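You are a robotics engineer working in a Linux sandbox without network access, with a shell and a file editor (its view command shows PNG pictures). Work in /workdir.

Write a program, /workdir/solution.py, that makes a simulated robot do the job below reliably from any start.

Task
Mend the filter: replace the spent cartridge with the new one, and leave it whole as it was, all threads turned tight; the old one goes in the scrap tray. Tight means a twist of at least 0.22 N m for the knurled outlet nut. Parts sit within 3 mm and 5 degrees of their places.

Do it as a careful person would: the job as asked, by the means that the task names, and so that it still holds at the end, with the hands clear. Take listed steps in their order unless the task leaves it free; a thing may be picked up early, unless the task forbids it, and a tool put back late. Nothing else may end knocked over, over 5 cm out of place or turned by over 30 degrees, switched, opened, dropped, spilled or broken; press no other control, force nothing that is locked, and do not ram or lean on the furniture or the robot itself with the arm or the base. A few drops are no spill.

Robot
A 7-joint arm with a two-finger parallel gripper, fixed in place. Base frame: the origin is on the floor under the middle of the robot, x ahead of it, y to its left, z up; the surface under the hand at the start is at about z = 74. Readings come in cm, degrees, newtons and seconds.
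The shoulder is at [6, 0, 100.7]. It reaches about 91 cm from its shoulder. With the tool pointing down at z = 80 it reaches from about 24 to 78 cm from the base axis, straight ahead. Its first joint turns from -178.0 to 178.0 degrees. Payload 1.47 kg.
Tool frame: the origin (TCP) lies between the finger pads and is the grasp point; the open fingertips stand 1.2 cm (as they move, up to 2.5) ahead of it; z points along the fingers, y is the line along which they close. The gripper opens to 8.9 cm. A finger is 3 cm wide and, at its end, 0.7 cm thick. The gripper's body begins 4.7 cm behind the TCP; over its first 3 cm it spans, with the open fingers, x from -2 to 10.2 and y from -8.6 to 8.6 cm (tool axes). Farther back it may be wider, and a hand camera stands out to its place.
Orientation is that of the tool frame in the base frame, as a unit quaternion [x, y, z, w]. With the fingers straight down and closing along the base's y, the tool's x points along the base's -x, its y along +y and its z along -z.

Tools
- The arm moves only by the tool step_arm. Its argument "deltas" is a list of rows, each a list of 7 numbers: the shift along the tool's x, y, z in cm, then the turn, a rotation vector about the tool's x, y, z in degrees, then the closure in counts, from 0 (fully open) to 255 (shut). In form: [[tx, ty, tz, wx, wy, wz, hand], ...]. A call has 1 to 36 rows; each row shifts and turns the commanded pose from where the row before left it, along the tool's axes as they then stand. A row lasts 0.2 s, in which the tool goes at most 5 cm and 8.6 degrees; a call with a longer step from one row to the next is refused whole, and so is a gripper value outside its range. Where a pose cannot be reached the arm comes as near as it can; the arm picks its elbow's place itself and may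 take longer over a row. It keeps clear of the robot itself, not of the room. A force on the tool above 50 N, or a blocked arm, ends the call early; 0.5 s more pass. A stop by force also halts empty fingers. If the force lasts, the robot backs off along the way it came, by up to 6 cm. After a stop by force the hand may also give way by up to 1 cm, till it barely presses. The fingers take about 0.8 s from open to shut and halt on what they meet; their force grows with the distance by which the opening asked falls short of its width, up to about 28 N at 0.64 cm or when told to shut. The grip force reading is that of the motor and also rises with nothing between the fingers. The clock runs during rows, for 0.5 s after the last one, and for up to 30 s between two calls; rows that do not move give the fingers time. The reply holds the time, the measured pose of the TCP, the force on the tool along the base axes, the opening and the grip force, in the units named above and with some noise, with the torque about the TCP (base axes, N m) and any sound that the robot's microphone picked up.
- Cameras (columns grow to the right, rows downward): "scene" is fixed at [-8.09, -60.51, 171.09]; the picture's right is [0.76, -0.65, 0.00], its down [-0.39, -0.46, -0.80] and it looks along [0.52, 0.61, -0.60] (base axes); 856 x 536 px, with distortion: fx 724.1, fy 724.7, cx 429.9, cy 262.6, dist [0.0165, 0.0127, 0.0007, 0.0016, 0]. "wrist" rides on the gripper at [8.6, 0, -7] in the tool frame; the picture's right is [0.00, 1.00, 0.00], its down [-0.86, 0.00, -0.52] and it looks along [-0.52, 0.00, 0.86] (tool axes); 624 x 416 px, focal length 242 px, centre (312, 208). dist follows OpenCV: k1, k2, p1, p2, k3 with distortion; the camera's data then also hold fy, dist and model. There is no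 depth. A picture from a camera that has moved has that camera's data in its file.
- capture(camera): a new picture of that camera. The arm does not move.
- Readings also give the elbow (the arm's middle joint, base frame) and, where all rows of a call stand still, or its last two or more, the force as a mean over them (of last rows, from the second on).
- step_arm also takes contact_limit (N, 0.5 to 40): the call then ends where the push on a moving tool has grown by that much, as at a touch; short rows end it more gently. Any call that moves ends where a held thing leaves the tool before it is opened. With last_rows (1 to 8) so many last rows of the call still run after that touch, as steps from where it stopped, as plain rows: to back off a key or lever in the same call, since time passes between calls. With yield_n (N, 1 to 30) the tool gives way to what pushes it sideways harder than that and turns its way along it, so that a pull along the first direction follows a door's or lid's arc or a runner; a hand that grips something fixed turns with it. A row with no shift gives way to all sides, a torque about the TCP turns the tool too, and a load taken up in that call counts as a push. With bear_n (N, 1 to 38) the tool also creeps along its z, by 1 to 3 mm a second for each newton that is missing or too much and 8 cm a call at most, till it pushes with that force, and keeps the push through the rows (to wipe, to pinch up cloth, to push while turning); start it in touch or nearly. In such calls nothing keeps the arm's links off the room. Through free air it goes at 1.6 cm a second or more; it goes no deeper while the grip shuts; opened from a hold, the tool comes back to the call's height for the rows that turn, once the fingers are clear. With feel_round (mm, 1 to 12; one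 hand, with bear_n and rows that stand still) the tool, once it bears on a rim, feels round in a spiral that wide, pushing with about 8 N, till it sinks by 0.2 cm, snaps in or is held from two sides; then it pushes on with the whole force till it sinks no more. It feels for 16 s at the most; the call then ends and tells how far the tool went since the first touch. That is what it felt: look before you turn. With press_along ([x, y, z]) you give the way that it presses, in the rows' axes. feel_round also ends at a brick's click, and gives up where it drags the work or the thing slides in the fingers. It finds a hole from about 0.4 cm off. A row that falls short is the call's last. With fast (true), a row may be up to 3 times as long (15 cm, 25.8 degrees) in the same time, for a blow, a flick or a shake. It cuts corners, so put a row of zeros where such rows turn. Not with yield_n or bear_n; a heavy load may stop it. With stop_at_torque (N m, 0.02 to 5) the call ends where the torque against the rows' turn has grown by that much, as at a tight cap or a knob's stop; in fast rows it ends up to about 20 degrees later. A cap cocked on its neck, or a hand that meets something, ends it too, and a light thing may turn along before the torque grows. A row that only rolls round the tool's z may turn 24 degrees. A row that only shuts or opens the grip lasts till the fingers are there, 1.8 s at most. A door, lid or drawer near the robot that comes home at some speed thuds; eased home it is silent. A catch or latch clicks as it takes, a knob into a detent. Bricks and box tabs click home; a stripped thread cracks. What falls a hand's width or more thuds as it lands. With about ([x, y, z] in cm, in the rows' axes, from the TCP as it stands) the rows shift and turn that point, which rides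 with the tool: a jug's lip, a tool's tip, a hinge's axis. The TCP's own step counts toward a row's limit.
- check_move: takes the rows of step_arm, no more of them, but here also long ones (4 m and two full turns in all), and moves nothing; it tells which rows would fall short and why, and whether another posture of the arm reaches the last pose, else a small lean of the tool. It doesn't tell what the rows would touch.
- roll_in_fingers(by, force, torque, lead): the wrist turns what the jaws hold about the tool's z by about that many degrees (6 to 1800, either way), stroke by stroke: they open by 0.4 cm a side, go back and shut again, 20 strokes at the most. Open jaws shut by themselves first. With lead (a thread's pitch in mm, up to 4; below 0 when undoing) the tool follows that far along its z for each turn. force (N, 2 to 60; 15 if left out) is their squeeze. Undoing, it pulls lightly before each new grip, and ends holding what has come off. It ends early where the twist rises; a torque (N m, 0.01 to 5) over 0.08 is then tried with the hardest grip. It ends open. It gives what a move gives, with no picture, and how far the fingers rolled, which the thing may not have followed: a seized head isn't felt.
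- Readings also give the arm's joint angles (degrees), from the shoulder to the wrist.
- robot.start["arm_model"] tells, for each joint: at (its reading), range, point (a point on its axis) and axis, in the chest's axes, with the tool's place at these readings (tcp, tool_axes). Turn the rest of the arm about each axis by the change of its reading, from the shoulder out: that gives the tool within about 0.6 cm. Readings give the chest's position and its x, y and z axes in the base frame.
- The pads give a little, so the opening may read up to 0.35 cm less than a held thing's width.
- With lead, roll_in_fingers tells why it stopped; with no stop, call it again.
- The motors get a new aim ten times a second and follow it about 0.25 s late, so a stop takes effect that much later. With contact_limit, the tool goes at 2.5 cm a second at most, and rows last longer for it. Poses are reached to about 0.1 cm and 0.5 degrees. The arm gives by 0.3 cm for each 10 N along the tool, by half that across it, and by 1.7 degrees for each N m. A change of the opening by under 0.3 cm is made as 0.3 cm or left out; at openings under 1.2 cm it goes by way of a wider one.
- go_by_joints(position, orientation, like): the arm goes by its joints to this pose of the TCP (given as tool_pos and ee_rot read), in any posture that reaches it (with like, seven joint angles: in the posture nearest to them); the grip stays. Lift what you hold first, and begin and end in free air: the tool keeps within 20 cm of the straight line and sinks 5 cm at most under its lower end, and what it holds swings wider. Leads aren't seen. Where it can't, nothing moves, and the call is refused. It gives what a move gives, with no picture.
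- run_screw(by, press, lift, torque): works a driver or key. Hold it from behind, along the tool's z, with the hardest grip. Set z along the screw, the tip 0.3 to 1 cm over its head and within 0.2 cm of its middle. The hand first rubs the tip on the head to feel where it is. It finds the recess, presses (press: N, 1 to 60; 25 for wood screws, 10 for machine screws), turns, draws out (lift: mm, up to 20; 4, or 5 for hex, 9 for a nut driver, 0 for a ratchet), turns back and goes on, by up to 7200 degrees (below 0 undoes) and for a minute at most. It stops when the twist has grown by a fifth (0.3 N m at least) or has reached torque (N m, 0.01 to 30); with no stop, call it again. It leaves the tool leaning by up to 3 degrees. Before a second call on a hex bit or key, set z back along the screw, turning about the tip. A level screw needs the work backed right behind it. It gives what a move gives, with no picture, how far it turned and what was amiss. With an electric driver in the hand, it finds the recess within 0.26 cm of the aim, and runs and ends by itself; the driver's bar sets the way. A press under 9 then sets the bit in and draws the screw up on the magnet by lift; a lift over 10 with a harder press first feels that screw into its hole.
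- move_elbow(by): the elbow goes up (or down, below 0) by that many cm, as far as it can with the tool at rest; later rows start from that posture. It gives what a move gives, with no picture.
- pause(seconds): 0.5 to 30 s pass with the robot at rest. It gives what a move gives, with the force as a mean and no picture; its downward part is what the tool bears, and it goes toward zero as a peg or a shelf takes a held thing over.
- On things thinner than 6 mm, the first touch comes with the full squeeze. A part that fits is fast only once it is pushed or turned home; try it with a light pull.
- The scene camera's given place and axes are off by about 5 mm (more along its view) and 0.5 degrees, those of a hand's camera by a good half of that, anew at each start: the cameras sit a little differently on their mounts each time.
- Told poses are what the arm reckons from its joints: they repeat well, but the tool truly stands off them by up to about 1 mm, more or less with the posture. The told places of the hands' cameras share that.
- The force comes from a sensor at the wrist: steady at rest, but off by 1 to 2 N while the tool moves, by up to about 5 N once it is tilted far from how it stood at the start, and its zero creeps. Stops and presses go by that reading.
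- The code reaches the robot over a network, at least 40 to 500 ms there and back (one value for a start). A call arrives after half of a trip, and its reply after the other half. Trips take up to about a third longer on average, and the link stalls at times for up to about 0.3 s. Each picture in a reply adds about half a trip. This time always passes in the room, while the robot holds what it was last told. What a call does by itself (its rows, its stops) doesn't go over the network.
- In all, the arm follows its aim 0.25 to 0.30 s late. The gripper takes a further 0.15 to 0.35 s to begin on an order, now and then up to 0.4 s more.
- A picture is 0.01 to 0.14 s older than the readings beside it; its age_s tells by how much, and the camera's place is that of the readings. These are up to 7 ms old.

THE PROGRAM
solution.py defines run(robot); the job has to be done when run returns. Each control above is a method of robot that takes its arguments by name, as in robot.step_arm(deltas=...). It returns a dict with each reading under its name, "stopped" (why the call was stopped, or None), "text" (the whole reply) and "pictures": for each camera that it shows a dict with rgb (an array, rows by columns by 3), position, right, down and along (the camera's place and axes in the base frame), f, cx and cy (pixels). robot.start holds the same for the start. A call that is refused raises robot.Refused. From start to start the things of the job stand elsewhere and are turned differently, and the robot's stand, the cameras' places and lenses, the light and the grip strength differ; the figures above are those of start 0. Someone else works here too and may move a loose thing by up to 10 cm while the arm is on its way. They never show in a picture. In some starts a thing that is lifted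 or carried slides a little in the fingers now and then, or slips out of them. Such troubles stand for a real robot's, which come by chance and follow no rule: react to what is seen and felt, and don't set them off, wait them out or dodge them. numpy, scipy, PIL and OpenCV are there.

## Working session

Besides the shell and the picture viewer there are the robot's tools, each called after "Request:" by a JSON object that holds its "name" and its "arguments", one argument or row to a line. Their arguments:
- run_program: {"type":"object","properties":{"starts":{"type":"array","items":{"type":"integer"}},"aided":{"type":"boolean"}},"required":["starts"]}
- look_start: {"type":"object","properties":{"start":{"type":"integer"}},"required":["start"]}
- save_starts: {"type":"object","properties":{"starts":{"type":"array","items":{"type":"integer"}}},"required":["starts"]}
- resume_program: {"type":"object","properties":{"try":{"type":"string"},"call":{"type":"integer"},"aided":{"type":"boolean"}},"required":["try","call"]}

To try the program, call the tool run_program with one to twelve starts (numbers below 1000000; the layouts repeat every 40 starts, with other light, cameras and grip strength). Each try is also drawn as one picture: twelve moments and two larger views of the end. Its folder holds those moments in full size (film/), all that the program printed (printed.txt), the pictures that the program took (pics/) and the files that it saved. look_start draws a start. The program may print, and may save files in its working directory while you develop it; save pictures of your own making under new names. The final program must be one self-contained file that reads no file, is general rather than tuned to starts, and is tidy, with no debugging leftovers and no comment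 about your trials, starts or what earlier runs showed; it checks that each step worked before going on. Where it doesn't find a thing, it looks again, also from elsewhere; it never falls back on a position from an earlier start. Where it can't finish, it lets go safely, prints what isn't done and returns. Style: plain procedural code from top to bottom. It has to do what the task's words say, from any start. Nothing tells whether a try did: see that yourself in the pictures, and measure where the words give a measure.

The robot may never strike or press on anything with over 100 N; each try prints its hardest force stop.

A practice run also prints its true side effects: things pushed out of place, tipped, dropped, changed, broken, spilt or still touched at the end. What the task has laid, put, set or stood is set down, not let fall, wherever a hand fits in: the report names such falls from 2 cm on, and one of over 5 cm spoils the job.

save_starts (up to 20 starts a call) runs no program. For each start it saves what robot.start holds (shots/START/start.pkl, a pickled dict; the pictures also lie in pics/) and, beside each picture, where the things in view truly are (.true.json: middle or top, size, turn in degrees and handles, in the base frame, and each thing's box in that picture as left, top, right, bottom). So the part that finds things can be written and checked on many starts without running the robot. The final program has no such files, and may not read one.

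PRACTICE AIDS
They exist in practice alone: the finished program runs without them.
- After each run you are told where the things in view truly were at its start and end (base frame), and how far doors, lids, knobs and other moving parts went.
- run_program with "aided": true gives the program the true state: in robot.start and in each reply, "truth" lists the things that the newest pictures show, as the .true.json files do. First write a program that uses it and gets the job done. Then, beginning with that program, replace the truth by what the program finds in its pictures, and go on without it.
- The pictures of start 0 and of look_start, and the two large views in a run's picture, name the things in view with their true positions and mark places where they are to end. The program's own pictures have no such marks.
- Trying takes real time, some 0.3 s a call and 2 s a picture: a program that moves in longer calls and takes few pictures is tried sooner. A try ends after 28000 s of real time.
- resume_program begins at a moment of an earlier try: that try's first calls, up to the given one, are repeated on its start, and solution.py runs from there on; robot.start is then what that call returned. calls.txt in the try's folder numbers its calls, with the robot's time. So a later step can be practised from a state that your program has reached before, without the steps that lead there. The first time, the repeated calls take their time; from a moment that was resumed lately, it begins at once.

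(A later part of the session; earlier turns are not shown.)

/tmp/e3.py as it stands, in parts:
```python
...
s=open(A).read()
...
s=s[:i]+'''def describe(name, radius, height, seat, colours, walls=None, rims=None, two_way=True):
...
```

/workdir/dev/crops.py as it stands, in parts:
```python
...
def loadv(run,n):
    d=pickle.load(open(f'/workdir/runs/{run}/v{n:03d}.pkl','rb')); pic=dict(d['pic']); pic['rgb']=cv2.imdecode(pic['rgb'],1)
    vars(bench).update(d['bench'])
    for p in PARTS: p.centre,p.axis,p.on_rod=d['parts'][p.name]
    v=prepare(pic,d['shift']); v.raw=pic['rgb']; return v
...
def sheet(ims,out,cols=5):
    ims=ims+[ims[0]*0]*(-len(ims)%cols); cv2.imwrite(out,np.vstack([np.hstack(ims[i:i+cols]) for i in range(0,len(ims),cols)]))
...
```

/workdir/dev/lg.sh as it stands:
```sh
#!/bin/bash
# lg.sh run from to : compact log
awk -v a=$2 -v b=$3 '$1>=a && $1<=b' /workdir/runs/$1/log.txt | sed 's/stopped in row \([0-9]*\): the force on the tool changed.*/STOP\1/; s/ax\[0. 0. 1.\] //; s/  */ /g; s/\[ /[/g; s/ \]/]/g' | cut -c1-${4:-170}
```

Request:
{"name": "run_program", "arguments": {
  "starts": [35,26,10,1,2,6,9,11,12,14],
  "aided": true
}}

```text
start 35: the program ran to its end; ended at 830 s after 313 calls; force stops 0; side effects: none; picture: runs/020_start35/film.png
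truly, at the start (base frame, cm): new cartridge middle [77.4, 14.3, 75.8], turned -40.0 degrees; mesh ring middle [66.0, -1.0, 82.8], turned -90.0 degrees; mineral ring middle [66.0, -1.0, 84.6], turned -90.0 degrees; pleated ring middle [66.0, -1.0, 86.5], turned -90.0 degrees; filter housing middle [66.0, -1.0, 83.0], turned -90.0 degrees; knurled outlet nut middle [66.0, -1.0, 89.3], turned -90.0 degrees; spent cartridge middle [66.0, -1.0, 80.4], turned -90.0 degrees; scrap tray top [66.7, -32.3, 74.4], turned -94.0 degrees
truly, at the end (base frame, cm): new cartridge middle [77.4, 14.3, 75.8], turned -40.0 degrees; mesh ring middle [66.0, -1.0, 82.8], turned -90.0 degrees; mineral ring middle [66.0, -1.0, 84.6], turned -90.0 degrees; pleated ring middle [66.0, -1.0, 86.5], turned -90.0 degrees; filter housing middle [66.0, -1.0, 83.0], turned -90.0 degrees; knurled outlet nut middle [70.2, -12.7, 75.6], turned -11.0 degrees; spent cartridge middle [66.0, -1.0, 80.4], turned -90.0 degrees; scrap tray top [70.3, -21.0, 74.4], turned -101.0 degrees; scrap tray middle [70.3, -21.0, 75.5], turned -101.0 degrees; shower filter leaflet middle [94.5, -13.6, 87.3], turned -96.0 degrees
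the outlet nut slipped out; looking again
the outlet nut is not where it was; looking again
the fingers met something over the outlet nut; looking again
the fingers met something over the outlet nut; looking again
the fingers met something over the outlet nut; looking again
the fingers met something over the outlet nut; looking again
the fingers met something over the outlet nut; looking again
the fingers met something over the outlet nut; looking again
the fingers met something over the outlet nut; looking again
the fingers met something over the outlet nut; looking again
something is in the way at the place; looking again
something is in the way at the place
the outlet nut is not where it was; looking again
the fingers met something over the outlet nut; looking again
stopped: a step keeps going wrong; not done: take off the outlet nut, take off the housing, take off the pleated ring, take off the mineral ring, take off the mesh ring, put the spent cartridge in the tray, fit the new cartridge, fit the mesh ring, fit the mineral ring, fit the pleated ring, fit the housing, fit the outlet nut, tighten the nut, check the tray, take the hand away

start 26: the program ran to its end; ended at 1497 s after 508 calls; force stops 0; side effects: filter spent was dropped, not set down; picture: runs/020_start26/film.png
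truly, at the start (base frame, cm): new cartridge middle [74.8, 7.1, 75.8], turned -179.0 degrees; mesh ring middle [66.0, -21.0, 82.8], turned -90.0 degrees; mineral ring middle [66.0, -21.0, 84.6], turned -90.0 degrees; pleated ring middle [66.0, -21.0, 86.5], turned -90.0 degrees; filter housing middle [66.0, -21.0, 83.0], turned -90.0 degrees; knurled outlet nut middle [66.0, -21.0, 89.3], turned -90.0 degrees; spent cartridge middle [66.0, -21.0, 80.4], turned -90.0 degrees; scrap tray top [57.1, -36.5, 74.4], turned -59.0 degrees; scrap tray middle [57.1, -36.5, 75.5], turned -59.0 degrees
truly, at the end (base frame, cm): new cartridge middle [66.1, -21.0, 80.4], turned 155.0 degrees; mesh ring middle [66.1, -21.0, 82.8], turned -98.0 degrees; mineral ring middle [66.1, -21.0, 84.6], turned -179.0 degrees; pleated ring middle [66.1, -20.9, 86.5], turned 16.0 degrees; filter housing middle [66.1, -21.0, 83.0], turned -91.0 degrees; knurled outlet nut middle [66.0, -21.0, 89.2], turned 36.0 degrees; spent cartridge middle [55.1, -37.5, 76.2], turned 144.0 degrees; scrap tray top [57.1, -36.5, 74.4], turned -59.0 degrees; scrap tray middle [57.1, -36.5, 75.5], turned -59.0 degrees; shower filter leaflet middle [90.6, -9.6, 87.3], turned -91.0 degrees
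the pleated ring slipped out; looking again
the mineral ring slipped out; looking again
the mineral ring slipped out; looking again
the spent cartridge slipped out; looking again
the spent cartridge slipped out; looking again
the mesh ring slipped out; looking again
the mineral ring slipped out; looking again
the outlet nut slipped out; looking again
the outlet nut is not where it was; looking again
the nut bears a twist of 0.37 N m
the filter is mended

start 10: the program ran to its end; ended at 1242 s after 503 calls; force stops 0; side effects: none; picture: runs/020_start10/film.png
truly, at the start (base frame, cm): new cartridge middle [53.9, 3.7, 75.8], turned -141.0 degrees; mesh ring middle [66.0, 9.0, 82.8], turned -90.0 degrees; mineral ring middle [66.0, 9.0, 84.6], turned -90.0 degrees; pleated ring middle [66.0, 9.0, 86.5], turned -90.0 degrees; filter housing middle [66.0, 9.0, 83.0], turned -90.0 degrees; knurled outlet nut middle [66.0, 9.0, 89.3], turned -90.0 degrees; spent cartridge middle [66.0, 9.0, 80.4], turned -90.0 degrees; scrap tray top [61.2, -16.0, 74.4], turned -61.0 degrees
truly, at the end (base frame, cm): new cartridge middle [66.1, 9.1, 80.4], turned -134.0 degrees; mesh ring middle [66.1, 9.1, 82.8], turned -85.0 degrees; mineral ring middle [66.1, 9.1, 84.6], turned -90.0 degrees; pleated ring middle [66.1, 9.0, 86.5], turned -127.0 degrees; filter housing middle [66.0, 9.0, 83.0], turned -116.0 degrees; knurled outlet nut middle [66.0, 9.0, 89.3], turned -105.0 degrees; spent cartridge middle [61.3, -16.0, 76.2], turned -120.0 degrees; scrap tray top [61.2, -16.0, 74.4], turned -61.0 degrees; scrap tray middle [61.2, -16.0, 75.5], turned -61.0 degrees; shower filter leaflet middle [91.3, -0.2, 87.3], turned -88.0 degrees
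the housing slipped out; looking again
the housing slipped out; looking again
the housing slipped out; looking again
the pleated ring slipped out; looking again
the pleated ring slipped out; looking again
the mesh ring slipped out; looking again
the spent cartridge slipped out; looking again
the nut bears a twist of 0.43 N m
the filter is mended

start 1: the program ran to its end; ended at 1284 s after 555 calls; force stops 0; side effects: filter bowl on the floor; picture: runs/020_start1/film.png
truly, at the start (base frame, cm): new cartridge middle [63.5, 32.8, 75.8], turned 59.0 degrees; mesh ring middle [71.0, 19.0, 82.8], turned -90.0 degrees; mineral ring middle [71.0, 19.0, 84.6], turned -90.0 degrees; pleated ring middle [71.0, 19.0, 86.5], turned -90.0 degrees; filter housing middle [71.0, 19.0, 83.0], turned -90.0 degrees; knurled outlet nut middle [71.0, 19.0, 89.3], turned -90.0 degrees; spent cartridge middle [71.0, 19.0, 80.4], turned -90.0 degrees; scrap tray top [70.5, -3.3, 74.4], turned -121.0 degrees
truly, at the end (base frame, cm): mesh ring middle [71.0, 19.0, 82.8], turned -90.0 degrees; mineral ring middle [71.0, 19.0, 84.6], turned -90.0 degrees; pleated ring middle [71.0, 19.0, 86.5], turned -90.0 degrees; spent cartridge middle [71.0, 19.0, 80.4], turned -90.0 degrees; scrap tray top [70.5, -3.3, 74.4], turned -121.0 degrees; scrap tray middle [70.5, -3.3, 75.5], turned -121.0 degrees; shower filter leaflet middle [92.9, 15.1, 87.3], turned -97.0 degrees
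the housing slipped out; looking again
the housing slipped out; looking again
the housing slipped out; looking again
the housing slipped out; looking again
the housing was not found; looking again
the housing was not found; looking again
the housing was not found; looking again
the housing was not found; looking again
the housing was not found; looking again
the housing was not found; looking again
the housing was not found; looking again
the housing was not found; looking again
the housing was not found; looking again
the housing was not found; looking again
stopped: a step keeps going wrong; not done: take off the housing, take off the pleated ring, take off the mineral ring, take off the mesh ring, put the spent cartridge in the tray, fit the new cartridge, fit the mesh ring, fit the mineral ring, fit the pleated ring, fit the housing, fit the outlet nut, tighten the nut, check the tray, take the hand away

start 2: the program ran to its end; ended at 778 s after 279 calls; force stops 0; side effects: none; picture: runs/020_start2/film.png
truly, at the start (base frame, cm): new cartridge middle [57.7, 30.1, 75.8], turned 140.0 degrees; mesh ring middle [66.0, 9.0, 82.8], turned -90.0 degrees; mineral ring middle [66.0, 9.0, 84.6], turned -90.0 degrees; pleated ring middle [66.0, 9.0, 86.5], turned -90.0 degrees; filter housing middle [66.0, 9.0, 83.0], turned -90.0 degrees; knurled outlet nut middle [66.0, 9.0, 89.3], turned -90.0 degrees; spent cartridge middle [66.0, 9.0, 80.4], turned -90.0 degrees; scrap tray top [55.7, -16.3, 74.4], turned -85.0 degrees
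truly, at the end (base frame, cm): new cartridge middle [57.7, 30.1, 75.8], turned 140.0 degrees; mesh ring middle [66.0, 9.0, 82.8], turned -90.0 degrees; mineral ring middle [66.0, 9.0, 84.6], turned -90.0 degrees; pleated ring middle [66.0, 9.0, 86.5], turned -90.0 degrees; filter housing middle [66.0, 9.0, 83.0], turned -90.0 degrees; knurled outlet nut middle [53.9, 19.0, 75.6], turned 111.0 degrees; spent cartridge middle [66.0, 9.0, 80.4], turned -90.0 degrees; scrap tray top [55.7, -16.3, 74.4], turned -85.0 degrees; shower filter leaflet middle [88.3, 15.8, 87.3], turned -85.0 degrees; scrap tray middle [55.7, -16.3, 75.5], turned -85.0 degrees
the outlet nut slipped out; looking again
the outlet nut is not where it was; looking again
the outlet nut is not where it was; looking again
the outlet nut slipped out; looking again
the outlet nut is not where it was; looking again
the outlet nut slipped out; looking again
the outlet nut is not where it was; looking again
the outlet nut slipped out; looking again
the outlet nut slipped out; looking again
the outlet nut slipped out; looking again
stopped: a step keeps going wrong; not done: take off the outlet nut, take off the housing, take off the pleated ring, take off the mineral ring, take off the mesh ring, put the spent cartridge in the tray, fit the new cartridge, fit the mesh ring, fit the mineral ring, fit the pleated ring, fit the housing, fit the outlet nut, tighten the nut, check the tray, take the hand away

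start 6: the program ran to its end; ended at 1246 s after 428 calls; force stops 0; side effects: none; picture: runs/020_start6/film.png
truly, at the start (base frame, cm): new cartridge middle [65.0, 33.6, 75.8], turned -135.0 degrees; mesh ring middle [66.0, 19.0, 82.8], turned -90.0 degrees; mineral ring middle [66.0, 19.0, 84.6], turned -90.0 degrees; pleated ring middle [66.0, 19.0, 86.5], turned -90.0 degrees; filter housing middle [66.0, 19.0, 83.0], turned -90.0 degrees; knurled outlet nut middle [66.0, 19.0, 89.3], turned -90.0 degrees; spent cartridge middle [66.0, 19.0, 80.4], turned -90.0 degrees; scrap tray top [62.7, -11.4, 74.4], turned -99.0 degrees
truly, at the end (base frame, cm): new cartridge middle [66.1, 19.1, 80.4], turned -148.0 degrees; mesh ring middle [66.1, 19.0, 82.8], turned -89.0 degrees; mineral ring middle [66.1, 19.0, 84.6], turned -89.0 degrees; pleated ring middle [66.0, 19.1, 86.5], turned -86.0 degrees; filter housing middle [66.0, 19.0, 83.0], turned -5.0 degrees; knurled outlet nut middle [66.0, 19.0, 89.2], turned -106.0 degrees; spent cartridge middle [62.9, -11.5, 76.2], turned -118.0 degrees; scrap tray top [62.7, -11.4, 74.4], turned -99.0 degrees; scrap tray middle [62.7, -11.4, 75.5], turned -99.0 degrees
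the housing slipped out; looking again
the pleated ring slipped out; looking again
the mesh ring slipped out; looking again
the mesh ring slipped out; looking again
the mesh ring slipped out; looking again
the housing slipped out; looking again
the nut bears a twist of 0.36 N m
the filter is mended

start 9: the program ran to its end; ended at 1315 s after 506 calls; force stops 0; side effects: none; picture: runs/020_start9/film.png
truly, at the start (base frame, cm): new cartridge middle [57.0, 35.1, 75.8], turned 107.0 degrees; mesh ring middle [66.0, 19.0, 82.8], turned -90.0 degrees; mineral ring middle [66.0, 19.0, 84.6], turned -90.0 degrees; pleated ring middle [66.0, 19.0, 86.5], turned -90.0 degrees; filter housing middle [66.0, 19.0, 83.0], turned -90.0 degrees; knurled outlet nut middle [66.0, 19.0, 89.3], turned -90.0 degrees; spent cartridge middle [66.0, 19.0, 80.4], turned -90.0 degrees; scrap tray top [58.7, -2.4, 74.4], turned -115.0 degrees
truly, at the end (base frame, cm): new cartridge middle [66.1, 19.0, 80.4], turned 91.0 degrees; mesh ring middle [66.1, 19.0, 82.8], turned -117.0 degrees; mineral ring middle [66.0, 19.1, 84.6], turned -87.0 degrees; pleated ring middle [65.9, 19.1, 86.5], turned 23.0 degrees; filter housing middle [66.0, 19.1, 83.0], turned 9.0 degrees; knurled outlet nut middle [66.0, 19.0, 89.2], turned -156.0 degrees; spent cartridge middle [58.8, -2.4, 76.2], turned -110.0 degrees; scrap tray top [58.7, -2.4, 74.4], turned -115.0 degrees; scrap tray middle [58.7, -2.4, 75.5], turned -115.0 degrees; shower filter leaflet middle [86.0, 11.8, 87.3], turned -87.0 degrees
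the outlet nut slipped out; looking again
the outlet nut is not where it was; looking again
the housing slipped out; looking again
the housing slipped out; looking again
the pleated ring slipped out; looking again
the mesh ring slipped out; looking again
the nut bears a twist of 0.39 N m
the filter is mended

start 11: the program ran to its end; ended at 1704 s after 1022 calls; force stops 0; side effects: filter spent on the floor; filter spent was dropped, not set down; picture: runs/020_start11/film.png
truly, at the start (base frame, cm): new cartridge middle [62.1, -24.1, 75.8], turned -170.0 degrees; mesh ring middle [63.6, -36.8, 82.8], turned -135.0 degrees; mineral ring middle [63.6, -36.8, 84.6], turned -135.0 degrees; pleated ring middle [63.6, -36.8, 86.5], turned -135.0 degrees; filter housing middle [63.6, -36.8, 83.0], turned -135.0 degrees; knurled outlet nut middle [63.6, -36.8, 89.3], turned -135.0 degrees; spent cartridge middle [63.6, -36.8, 80.4], turned -135.0 degrees; scrap tray top [46.9, -49.7, 74.4], turned -123.0 degrees
truly, at the end (base frame, cm): 
the outlet nut slipped out; looking again
the mesh ring slipped out; looking again
the spent cartridge slipped out; looking again
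the arm cannot take the pose; looking again
there is no room to grasp the spent cartridge; looking again
the arm cannot take the pose; looking again
the spent cartridge was not found; looking again
the fingers did not close on the spent cartridge as they should; looking again
the spent cartridge was not found; looking again
the spent cartridge was not found; looking again
the arm cannot take the pose; looking again
the arm cannot take the pose; looking again
the spent cartridge was not found; looking again
the arm cannot take the pose; looking again
the arm cannot take the pose; looking again
the spent cartridge was not found; looking again
stopped: a step keeps going wrong; not done: put the spent cartridge in the tray, fit the new cartridge, fit the mesh ring, fit the mineral ring, fit the pleated ring, fit the housing, fit the outlet nut, tighten the nut, check the tray, take the hand away

start 12: the program ran to its end; ended at 1650 s after 749 calls; force stops 0; side effects: filter spent on the floor; filter spent was dropped, not set down; picture: runs/020_start12/film.png
truly, at the start (base frame, cm): new cartridge middle [65.8, 35.1, 75.8], turned -2.0 degrees; mesh ring middle [66.0, 19.0, 82.8], turned -90.0 degrees; mineral ring middle [66.0, 19.0, 84.6], turned -90.0 degrees; pleated ring middle [66.0, 19.0, 86.5], turned -90.0 degrees; filter housing middle [66.0, 19.0, 83.0], turned -90.0 degrees; knurled outlet nut middle [66.0, 19.0, 89.3], turned -90.0 degrees; spent cartridge middle [66.0, 19.0, 80.4], turned -90.0 degrees; scrap tray top [59.2, -4.4, 74.4], turned -99.0 degrees
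truly, at the end (base frame, cm): new cartridge middle [65.8, 35.1, 75.8], turned -2.0 degrees; mesh ring middle [42.8, 26.7, 74.6], turned -67.0 degrees; mineral ring middle [60.1, 29.0, 75.1], turned -78.0 degrees; pleated ring middle [49.8, 13.1, 74.8], turned -90.0 degrees; knurled outlet nut middle [54.1, 23.2, 75.1], turned -86.0 degrees; scrap tray top [59.2, -4.4, 74.4], turned -99.0 degrees; scrap tray middle [59.2, -4.4, 75.5], turned -99.0 degrees; shower filter leaflet middle [86.6, 12.4, 87.3], turned -88.0 degrees
the mesh ring slipped out; looking again
the spent cartridge slipped out; looking again
the spent cartridge slipped out; looking again
the spent cartridge was not found; looking again
the spent cartridge was not found; looking again
the spent cartridge was not found; looking again
the spent cartridge was not found; looking again
the spent cartridge was not found; looking again
the spent cartridge was not found; looking again
the spent cartridge was not found; looking again
the spent cartridge was not found; looking again
the spent cartridge was not found; looking again
the spent cartridge was not found; looking again
the spent cartridge was not found; looking again
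the spent cartridge was not found; looking again
stopped: a step keeps going wrong; not done: put the spent cartridge in the tray, fit the new cartridge, fit the mesh ring, fit the mineral ring, fit the pleated ring, fit the housing, fit the outlet nut, tighten the nut, check the tray, take the hand away

start 14: the program ran to its end; ended at 1294 s after 496 calls; force stops 0; side effects: none; picture: runs/020_start14/film.png
truly, at the start (base frame, cm): new cartridge middle [76.2, 26.3, 75.8], turned -7.0 degrees; mesh ring middle [71.0, 14.0, 82.8], turned -90.0 degrees; mineral ring middle [71.0, 14.0, 84.6], turned -90.0 degrees; pleated ring middle [71.0, 14.0, 86.5], turned -90.0 degrees; filter housing middle [71.0, 14.0, 83.0], turned -90.0 degrees; knurled outlet nut middle [71.0, 14.0, 89.3], turned -90.0 degrees; spent cartridge middle [71.0, 14.0, 80.4], turned -90.0 degrees; scrap tray top [63.4, -15.2, 74.4], turned -114.0 degrees
truly, at the end (base frame, cm): new cartridge middle [71.1, 14.1, 80.4], turned -15.0 degrees; mesh ring middle [71.0, 14.1, 82.8], turned -93.0 degrees; mineral ring middle [71.1, 14.0, 84.6], turned -89.0 degrees; pleated ring middle [71.1, 14.0, 86.5], turned -92.0 degrees; filter housing middle [71.0, 14.0, 83.0], turned -29.0 degrees; knurled outlet nut middle [71.0, 14.0, 89.2], turned 58.0 degrees; spent cartridge middle [63.5, -15.2, 76.2], turned 111.0 degrees; scrap tray top [63.4, -15.2, 74.4], turned -114.0 degrees; scrap tray middle [63.4, -15.2, 75.5], turned -114.0 degrees
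the outlet nut slipped out; looking again
something is in the way at the place; looking again
the outlet nut slipped out
the outlet nut is not where it was; looking again
the housing slipped out; looking again
the mesh ring slipped out; looking again
the spent cartridge slipped out; looking again
the spent cartridge slipped out; looking again
the nut bears a twist of 0.38 N m
the filter is mended
```

```bash
cd /workdir; ls runs/018_start10 | grep -v pkl; grep -h -i "drop" runs/018_start10/*.txt | grep -v "^ *[0-9.]* " | head -3; dev/lg.sh 020_start2 255 560 230 | grep -v "reachable\|set_gap 8\|go_home\|> " | sed 's/([^)]*\])//; s/sup.*//; s/J\[[^]]*\]//; s/ M-*0.[0-9]*//; s/ E-*[0-9]*//' | grep -v "move.*3.00 ->\|move.*2.50 ->" | cut -c1-150 | head -70
```

```text
calls.txt
film
film.png
log.txt
pics
printed.txt
solution.py
 262.4 SABOTAGE outlet nut row 9
 269.0 !! move Mishap('the outlet nut slipped out')
 282.6 TRUTH knurled outlet nut [78.6, -8.2, 75.6] tilt 90 yaw 153.0
 298.0 !! pick_up Mishap('the outlet nut is not where it was')
 363.4 TRUTH knurled outlet nut [50.8, 9.2, 75.6] tilt 90 yaw 102.0
 372.8 !! pick_up Mishap('the outlet nut is not where it was')
 405.2 SABOTAGE outlet nut row 6
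 410.4 !! move Mishap('the outlet nut slipped out')
 415.8 TRUTH knurled outlet nut [59.7, 4.1, 75.6] tilt 90 yaw 72.0
 466.2 TRUTH knurled outlet nut [49.8, 8.8, 75.6] tilt 90 yaw 76.0
 476.6 !! pick_up Mishap('the outlet nut is not where it was')
 510.1 SABOTAGE outlet nut row 0
 514.4 !! move Mishap('the outlet nut slipped out')
 522.9 TRUTH knurled outlet nut [49.2, 6.3, 75.6] tilt 90 yaw -106.0
 536.7 !! pick_up Mishap('the outlet nut is not where it was')
```

```bash
cd /workdir && dev/lg.sh 020_start35 280 480 230 | grep -v "reachable\|set_gap 8\|go_home\|^ *[0-9.]* > " | sed 's/([^)]*\])//; s/sup.*//; s/J\[[^]]*\]//; s/ M-*0.[0-9]*//; s/ E-*[0-9]*//' | grep -v "move.*3.00 ->\|move.*2.50 ->\|move.*1.50 ->" | cut -c1-160 | head -50
```

```text
 280.1 !! move Mishap('the outlet nut slipped out')
 282.1 set_gap 5.70 -> [62.18 -13.02 101.98] F[0.1 -0.3 0.3] gap5.68/0  
 293.7 TRUTH knurled outlet nut [65.2, -23.7, 75.6] tilt 90 yaw -16.0
 293.7 see_loose view10 outlet nut [62.18 -13.02 74.] 12  -> fit[65.09 -23.8 75.7] ax[0.29 0.96 0.] s0.54 
 299.1 see_loose view11 outlet nut [65.09 -23.8 75.7] 3  -> fit[65.05 -23.78 75.7] ax[0.26 0.97 0.] s0.90 
 299.1 look_closely -> True
 299.1 plan_grasp outlet nut -> plan pose[65.05 -23.78 76.65] h10 l0 path1 gap6.8 finalNone
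 303.9 set_gap 6.76 -> [64.4 -23.53 93.54] F[-0.3 -0.2 -0.1] gap6.75/0  
 309.1 see_loose view12 outlet nut [65.05 -23.78 75.7] 1.50 -> fit[65.11 -23.81 75.7] ax[0.23 0.97 0.] s0.61 
 316.1 move pose[65.11 -23.81 76.65] h10 l0 0.40 5 -> [65.08 -23.79 76.62] F[-0.1 -0.2 0.2] gap6.75/0  
 318.4 set_gap 2.90 -> [65.13 -23.86 76.94] F[0.2 -0.3 4.1] gap3.08/5  
 324.8 set_gap 1.80 -> [65.11 -23.87 76.97] F[0. -0.1 5.] gap2.60/19  
 327.6 move pose[65.11 -23.81 93.55] h10 l0 2.00 -> [65.06 -23.8 93.55] F[0. -0.2 -0.9] gap2.60/20  
 327.6 free_spot outlet nut 0.00 True -> [55.9 -13.04 74.]
 330.1 move pose[55.9 -13.04 93.55] h-15 l-0 2.00 -> [55.87 -13.09 93.6] F[-0.6 -0.4 -0.4] gap2.60/19  
 336.1 move pose[55.9 -13.04 80.93] h-15 l-0 1.00 5 -> [55.87 -13.06 80.97] F[-0.2 -0.2 -0.9] gap2.60/20  
 339.9 move pose[55.9 -13.04 77.73] h-15 l-0 0.30 4 -> [55.85 -13.06 77.82] F[-0.4 0.1 -1.] gap2.60/20  
 342.8 move pose[55.9 -13.04 75.89] h-15 l-0 0.12 3 -> [55.85 -13.02 76.94] F[-0.9 0.2 0.4] gap2.60/20  STOP10
 345.8 set_gap 5.00 -> [55.85 -13.01 76.84] F[-0.4 -0.1 0.1] gap5.04/0  
 347.5 move pose[55.9 -13.04 80.94] h-15 l-0 1.00 -> [55.82 -13.04 80.91] F[-0.2 0. -0.1] gap5.04/0  
 347.5 put_aside -> False
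 354.7 TRUTH knurled outlet nut [56.0, -12.9, 75.6] tilt 90 yaw -15.0
 354.7 see_loose view13 outlet nut [55.85 -13.02 75.67] 12  -> fit[55.49 -12.8 75.7] ax[0.26 0.97 0.] s0.86 
 354.7 look_closely -> True
 354.7 plan_grasp outlet nut -> plan pose[55.38 -13.23 76.96] h75 l-15 path1 gap5.0 final57.0
 361.3 set_gap 5.00 -> [55.12 -12.82 93.54] F[-0.4 0. -0.3] gap5.04/0  
 368.5 see_loose view14 outlet nut [55.49 -12.8 75.7] 1.50 -> fit[55.78 -13.73 75.46] ax[-0.17 -0.77 -0.62] s0.69 
 368.5 !! pick_up Mishap('the outlet nut is not where it was')
 375.3 set_gap 5.70 -> [55.37 -13.25 80.41] F[0. -0.2 0.1] gap5.77/0  
 385.7 see_loose view15 outlet nut [55.49 -12.8 75.7] 12  -> fit[55.9 -12.92 75.7] ax[0.25 0.97 0.] s0.90 
 385.7 look_closely -> True
 385.7 plan_grasp outlet nut -> plan pose[55.79 -13.36 76.96] h76 l-15 path1 gap5.0 final57.0
 392.1 set_gap 5.00 -> [54.76 -12.64 93.59] F[-0.3 -0.1 -0.3] gap5.01/0  
 399.1 see_loose view16 outlet nut [55.9 -12.92 75.7] 1.50 -> fit[55.98 -13.78 75.46] ax[0.19 -0.76 -0.62] s0.63 
 407.1 move pose[55.79 -13.36 76.96] h76 l-15 0.40 5 -> [55.8 -13.34 79.23] F[-0.4 -0.3 0.8] gap5.01/0  STOP5
 407.1 !! pick_up Mishap('the fingers met something over the outlet nut')
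 409.0 set_gap 5.70 -> [55.8 -13.34 79.23] F[-0.4 -0.2 0.3] gap5.68/0  
 419.4 see_loose view17 outlet nut [55.9 -12.92 75.7] 12  -> fit[55.83 -12.88 75.7] ax[0.25 0.97 0.] s0.85 
 419.4 look_closely -> True
 419.4 plan_grasp outlet nut -> plan pose[55.72 -13.31 76.65] h76 l0 path1 gap5.0 final57.0
 426.6 set_gap 5.00 -> [55.17 -12.72 93.54] F[-0.3 0.1 -0.2] gap5.01/0  
 433.3 see_loose view18 outlet nut [55.83 -12.88 75.7] 1.50 -> fit[55.85 -13.4 75.15] ax[0. 0. -1.] s0.64 
 440.1 move pose[55.72 -13.31 76.65] h76 l0 0.40 5 -> [55.78 -13.33 79.33] F[-0.6 0.1 1.1] gap5.01/0  STOP4
 440.1 !! pick_up Mishap('the fingers met something over the outlet nut')
 442.2 set_gap 5.70 -> [55.78 -13.33 79.33] F[-0.3 -0.1 0.5] gap5.68/0  
 455.2 see_loose view19 outlet nut [55.83 -12.88 75.7] 12  -> fit[55.94 -12.92 75.7] ax[0.25 0.97 0.] s0.86 
 455.2 look_closely -> True
 455.2 plan_grasp outlet nut -> plan pose[55.83 -13.36 76.65] h75 l0 path1 gap5.0 finalNone
 464.0 set_gap 5.00 -> [55.14 -12.72 93.58] F[0.2 -0.1 -0.3] gap5.01/0  
 470.7 see_loose view20 outlet nut [55.94 -12.92 75.7] 1.50 -> fit[55.85 -13.43 75.15] ax[0. 0. -1.] s0.63 
```

```bash
cd /workdir/dev && grep -n "STOP\|stopped in" ../runs/020_start35/log.txt | sed -n '2,4p' | cut -c1-420; python3 - <<'E'
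import sys; sys.path.insert(0,'/workdir/dev')
from crops import *
ims=[]
for n in (13,14,16,18):
    v=loadv('020_start35',n); ims.append(v.raw[...,::-1])
sheet(ims,'/tmp/s.png',2)
E
```

```text
126:  407.1   move pose[ 55.79 -13.36  76.96] h76 l-15 0.40 5  -> [ 55.8  -13.34  79.23] F[-0.4 -0.3  0.8] M0.01 gap5.01/0 J[  54   63  -75  113   54   59 -120] E23 stopped in row 5: the force on the tool changed by as much as was asked; the commanded pose now lies on the row's line, as far along as the tool got
148:  440.1   move pose[ 55.72 -13.31  76.65] h76 l0 0.40 5  -> [ 55.78 -13.33  79.33] F[-0.6  0.1  1.1] M0.01 gap5.01/0 J[  47   56  -73  113   62   64 -130] E20 stopped in row 4: the force on the tool changed by as much as was asked; the commanded pose now lies on the row's line, as far along as the tool got
174:  477.7   move pose[ 55.83 -13.36  76.65] h75 l0 0.40 5  -> [ 55.87 -13.46  79.34] F[-0.2 -0.3  0.6] M0.01 gap5.01/0 J[  44   50  -68  113   56   58 -126] E18 stopped in row 5: the force on the tool changed by as much as was asked; the commanded pose now lies on the row's line, as far along as the tool got
```

View /tmp/s.png

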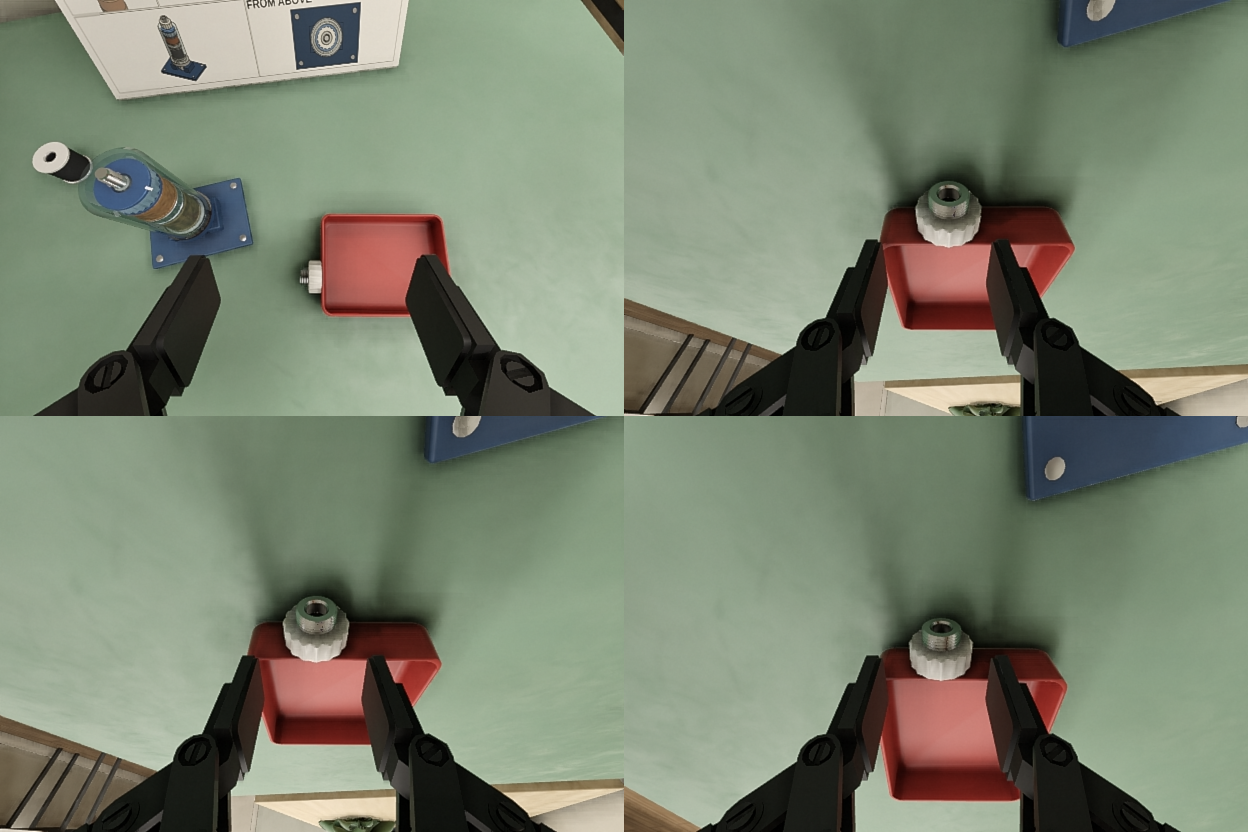

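```bash
cd /workdir && grep -n "housing" runs/018_start10/log.txt | grep "SABOT\|!!\|> put_on\|> thread\|> pick\|TRUTH\|see_upright.*0.40" | sed 's/sup.*//' | cut -c1-150 | tail -14; t=$(grep "> thread_on housing" runs/018_start10/log.txt | tail -1 | awk '{print $1}'); dev/lg.sh 018_start10 $t $(python3 -c "print($t+45)") | sed 's/J\[[^]]*\]//' | head -20
```

```text
171:  393.7   SABOTAGE housing row 9
172:  399.9   !! move Mishap('the housing slipped out')
182:  409.9    TRUTH filter housing [59.8, 25.8, 79.1] tilt 0 yaw -142.0
602:  848.1 > put_on_rod housing
611:  851.8  > pick_up housing
621:  868.3   !! move Mishap('the housing slipped out')
624:  869.8 > put_on_rod housing
631:  877.0    TRUTH filter housing [66.8, 25.0, 76.7] tilt 90 yaw -98.0
638:  880.9  > pick_up housing
666:  920.4 > put_on_rod housing
678:  931.0  > pick_up housing
698:  951.3  > thread_on housing
705:  971.7 > put_on_rod housing
710:  975.9   see_upright view71 housing [66.06  8.9  83.2 ] 0.40 0.70 -> fit[66.13  8.88 82.97] ax[0. 0. 1.] s0.93 
 951.3 move pose[65.38 8.85 98.55] h8 l47 -> [65.37 8.86 98.48] F[1.1 2.4 -1.2] M-0.26 gap5.48/17  E-20 
 951.3 centre_over_rod -> True
 951.3 > thread_on housing
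 955.6 move pose[65.38 8.85 96.46] h8 l47 0.12 4 -> [65.28 8.85 96.32] F[1.1 2.3 -1.5] M-0.26 gap5.48/17  E-20 
 964.3 move pose[65.38 8.85 87.37] h8 l47 0.25 8 -> [65.37 8.86 87.21] F[0.9 2.4 -1.6] M-0.26 gap5.48/17  E-22 
 968.4 move pose[65.38 8.85 85.2] h8 l47 0.10 6 -> [65.37 8.81 85.94] F[0.7 2. -0.5] M-0.23 gap5.48/16  E-22 STOP17
 970.2 set_gap 7.10 -> [65.37 8.81 85.94] F[0.9 2. -0.8] M-0.22 gap7.13/0  E-22 
 971.7 move pose[65.38 8.85 89.94] h8 l47 1.00 -> [65.43 8.87 89.91] F[0.7 2.6 -0.8] M-0.28 gap7.13/0  E-21 
 971.7 put_on_rod -> False
 971.7 > put_on_rod housing
 971.7 > locate housing
 973.7 set_gap 8.90 -> [65.42 8.89 89.88] F[0.8 2.5 -0.8] M-0.28 gap8.88/0  E-21 
 975.0 move pose[65.38 8.85 93.55] h8 l47 1.50 -> [65.37 8.89 93.55] F[0.8 2. -0.9] M-0.22 gap8.88/0  E-20 
 975.9 move pose[65.32 8.79 93.59] h8 l47 3.00 -> [65.3 8.82 93.5] F[1. 1.9 -1.] M-0.21 gap8.88/0  E-21 
 975.9 see_upright view71 housing [66.06 8.9 83.2] 0.40 0.70 -> fit[66.13 8.88 82.97] s0.93 sup0.93 hue1.00
 975.9 put_on_rod -> True
 975.9 > put_on_rod outlet nut
 975.9 > locate outlet nut
 977.6 set_gap 8.90 -> [65.3 8.82 93.5] F[1. 1.9 -0.9] M-0.20 gap8.88/0  E-21 
 977.6 > look_closely outlet nut [62.38 13.26 75.75] 12
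```

```bash
cd /workdir && dev/lg.sh 018_start10 851 932 200 | sed 's/J\[[^]]*\]//; s/([^)]*\])//; s/sup.*//' | grep -v reachable | cut -c1-150; grep -n "SABOT\|!!" runs/018_start10/log.txt | cut -c1-100; grep -n -i "thud\|HEARD" runs/018_start10/log.txt | sed 's/.*HEARD/HEARD/' | sort | uniq -c
```

```text
 851.8 move pose[59.19 25.41 93.59] h26 l47 3.00 -> [59.14 25.43 93.57] F[1.4 1.7 -0.9] M-0.11 gap8.88/0  E-20 
 851.8 see_loose view63 housing [59.86 25.73 79.1] 12  -> fit[59.89 25.72 79.1] s0.98 
 851.8 closed_end_match view63 [59.89 25.72 79.1] [0. 0. 1.] -> 0.43
 851.8 closed_end_match view63 [59.89 25.72 79.1] [-0. -0. -1.] -> 0.25
 851.8 look_closely -> True
 851.8 > pick_up housing
 851.8 plan_grasp housing -> plan pose[59.25 25.41 82.] h26 l47 path1 gap7.1 final47.0
 856.0 set_gap 7.10 -> [59.12 25.45 93.57] F[1.4 1.5 -0.8] M-0.10 gap7.10/0  E-20 
 857.1 move pose[59.25 25.41 98.55] h26 l47 3.00 -> [59.21 25.44 98.53] F[1.2 1.3 -0.7] M-0.09 gap7.10/0  E-19 
 858.5 move pose[59.25 25.41 87.] h26 l47 3.00 -> [59.16 25.47 86.98] F[0.6 1.8 -1.3] M-0.17 gap7.10/0  E-21 
 858.5 see_loose view64 housing [59.89 25.72 79.1] 1.50 -> fit[59.88 25.68 79.1] s0.99 
 860.3 move pose[59.25 25.38 87.] h26 l47 3.00 -> [59.15 25.46 86.98] F[0.6 1.7 -0.9] M-0.15 gap7.10/0  E-21 
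 863.5 move pose[59.25 25.38 82.] h26 l47 0.40 5 -> [59.07 25.47 81.93] F[0.9 1.6 -0.6] M-0.13 gap7.10/0  E-23 
 865.8 set_gap 5.17 -> [59.1 25.44 81.97] F[1. 2. -0.8] M-0.15 gap5.35/17  E-23 
 868.3 !! move Mishap('the housing slipped out')
 868.3 > free_hand 
 869.8 set_gap 5.70 -> [59.21 25.41 98.51] F[1. 1.8 -0.6] M-0.14 gap5.68/0  E-19 
 869.8 > put_on_rod housing
 869.8 > locate housing
 872.0 move pose[53.48 7.04 102.] h8 l30 2.50 -> [53.42 7.04 101.99] F[0.1 1.9 -0.6] M-0.15 gap5.68/0  E-21 
 872.9 go_home -> [53.43 7.06 102.] F[0.6 1.5 -0.6] M-0.11 gap5.68/0  E-23 
 875.0 set_gap 8.90 -> [53.46 7.04 102.01] F[0.5 1.6 -0.8] M-0.13 gap8.88/0  E-23 
 875.0 > look_closely housing [59.18 25.43 74.] 12
 877.0 move pose[58.51 25.11 93.59] h26 l47 3.00 -> [58.49 25.13 93.61] F[1.4 1.6 -0.6] M-0.12 gap8.88/0  E-21 
 877.0 TRUTH filter housing [66.8, 25.0, 76.7] tilt 90 yaw -98.0
 877.0 see_loose view65 housing [59.18 25.43 74.] 12  -> fit[66.97 24.87 76.75] ax[0.99 -0.14 0.] s0.96 
 880.9 move pose[66.28 24.59 93.59] h22 l47 3.00 -> [66.22 24.63 93.57] F[1. 1.7 -0.8] M-0.14 gap8.88/0  E-21 
 880.9 see_loose view66 housing [66.97 24.87 76.75] 3  -> fit[66.7 24.9 76.75] ax[-0.99 0.15 0.] s0.89 
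 880.9 closed_end_match view66 [66.7 24.9 76.75] [-0.99 0.15 0.] -> 0.0486722
 880.9 closed_end_match view66 [66.7 24.9 76.75] [0.99 -0.15 -0.] -> 0.1340394
 880.9 look_closely -> True
 880.9 > pick_up housing
 880.9 plan_grasp housing -> plan pose[69.56 24.47 77.05] h-8 l0 path2 gap7.1 final75.0
 884.7 set_gap 7.10 -> [66.24 24.62 93.66] F[1. 1.6 -0.8] M-0.13 gap7.10/0  E-21 
 886.7 move pose[69.56 24.47 98.55] h21 l30 3.00 -> [69.58 24.49 98.46] F[0.4 1.3 -0.9] M-0.08 gap7.10/0  E-17 
 889.2 move pose[69.56 24.47 85.05] h-8 l0 3.00 -> [69.6 24.5 84.96] F[-0.2 0.7 -0.9] M0.00 gap7.10/0  E-10 
 890.1 move pose[69.56 24.47 82.05] h-8 l0 3.00 -> [69.6 24.41 82.08] F[0.1 0.1 -0.6] M0.00 gap7.10/0  E-10 
 890.1 see_loose view67 housing [66.7 24.9 76.75] 1.50 -> fit[66.67 24.85 76.75] ax[-0.99 0.15 0.] s0.86 
 892.2 move pose[69.53 24.42 82.05] h-8 l0 3.00 -> [69.55 24.44 82.04] F[-0.1 0.1 -0.8] M0.00 gap7.10/0  E-10 
 895.5 move pose[69.53 24.42 77.05] h-8 l0 0.40 5 -> [69.55 24.47 77.1] F[0. 0.6 -0.5] M0.00 gap7.10/0  E-11 
 897.3 set_gap 5.17 -> [69.56 24.46 77.12] F[-0.2 0.4 -0.3] M-0.01 gap5.45/19  E-11 
 898.8 move pose[69.53 24.42 85.05] h-8 l0 2.00 -> [69.46 24.46 85.04] F[-0.6 1. -1.9] M0.01 gap5.45/18  E-10 
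 901.2 move pose[69.53 24.42 98.55] h21 l30 2.00 -> [69.48 24.42 98.58] F[0.4 1.4 -2.] M-0.09 gap5.45/18  E-17 
 901.2 pick_up -> 75.00
 901.2 free_spot housing 75.00 False -> [66.06 26.9 74.]
 901.2 > set_down [66.06 26.9 74.] 24.13 75.00
 903.3 move pose[66.44 27.07 98.55] h24 l75 2.00 -> [66.4 27.06 98.56] F[1. 2.2 -1.5] M-0.24 gap5.45/18  E-23 
 908.8 move pose[66.44 27.07 86.55] h24 l75 1.00 5 -> [66.38 27.06 86.51] F[1.8 2. -1.1] M-0.17 gap5.45/18  E-25 
 911.2 move pose[66.44 27.07 83.4] h24 l75 0.30 4 -> [66.51 26.98 84.62] F[1.7 2.3 -1.] M-0.23 gap5.45/18  E-26 
 917.0 move pose[66.44 27.07 80.35] h24 l75 0.12 3 -> [66.55 27. 82.49] F[2.2 2.5 0.2] M-0.17 gap5.45/18  E-26 
 918.9 set_gap 7.10 -> [66.54 26.96 82.38] F[1.6 2.2 -0.6] M-0.21 gap7.10/0  E-26 
 920.4 move pose[66.44 27.07 84.35] h24 l75 1.00 -> [66.61 27.09 86.44] F[1.7 2.1 -0.5] M-0.19 gap7.10/0  E-26 
 920.4 put_on_rod -> False
 920.4 > put_on_rod housing
 920.4 > locate housing
 922.4 move pose[66.44 27.07 93.55] h24 l75 1.50 -> [67.09 27.28 95.6] F[1.6 2.1 -0.7] M-0.19 gap7.10/0  E-26 
 925.4 move pose[53.48 7.04 102.] h8 l30 2.50 -> [54.47 7.36 104.98] F[0.3 1.4 -0.8] M-0.10 gap7.10/0  E-25 
 926.8 go_home -> [53.45 6.99 101.96] F[0.4 1.7 -0.7] M-0.14 gap7.10/0  E-23 
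 928.6 set_gap 8.90 -> [53.45 7.01 101.96] F[0.3 1.7 -0.7] M-0.13 gap8.88/0  E-23 
 928.6 > look_closely housing [66.04 26.77 79.6] 12
 931.0 move pose[65.36 26.47 93.59] h24 l47 3.00 -> [65.37 26.46 93.52] F[1. 1.4 -0.5] M-0.12 gap8.88/0  E-20 
 931.0 see_loose view68 housing [66.04 26.77 79.6] 12  -> fit[65.16 26.33 79.1] s0.98 
 931.0 closed_end_match view68 [65.16 26.33 79.1] [0. 0. 1.] -> 0.47
 931.0 closed_end_match view68 [65.16 26.33 79.1] [-0. -0. -1.] -> 0.32
 931.0 look_closely -> True
 931.0 > pick_up housing
 931.0 plan_grasp housing -> plan pose[64.52 26.04 82.] h24 l47 path1 gap7.1 final47.0
54:  261.7   SABOTAGE outlet nut row 7
55:  267.8   !! move Mishap('the outlet nut slipped out')
88:  303.6   SABOTAGE housing row 8
89:  309.2   !! move Mishap('the housing slipped out')
171:  393.7   SABOTAGE housing row 9
172:  399.9   !! move Mishap('the housing slipped out')
211:  430.4   SABOTAGE pleated ring row 3
212:  435.7   !! move Mishap('the pleated ring slipped out')
369:  606.2   SABOTAGE new cartridge row 4
370:  611.3   !! move Mishap('the new cartridge slipped out')
406:  643.8   SABOTAGE new cartridge row 12
407:  650.5   !! move Mishap('the new cartridge slipped out')
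434:  676.1   !! move Mishap('the mesh ring slipped out')
503:  745.1   SABOTAGE mineral ring row 5
504:  750.1   !! move Mishap('the mineral ring slipped out')
621:  868.3   !! move Mishap('the housing slipped out')
```

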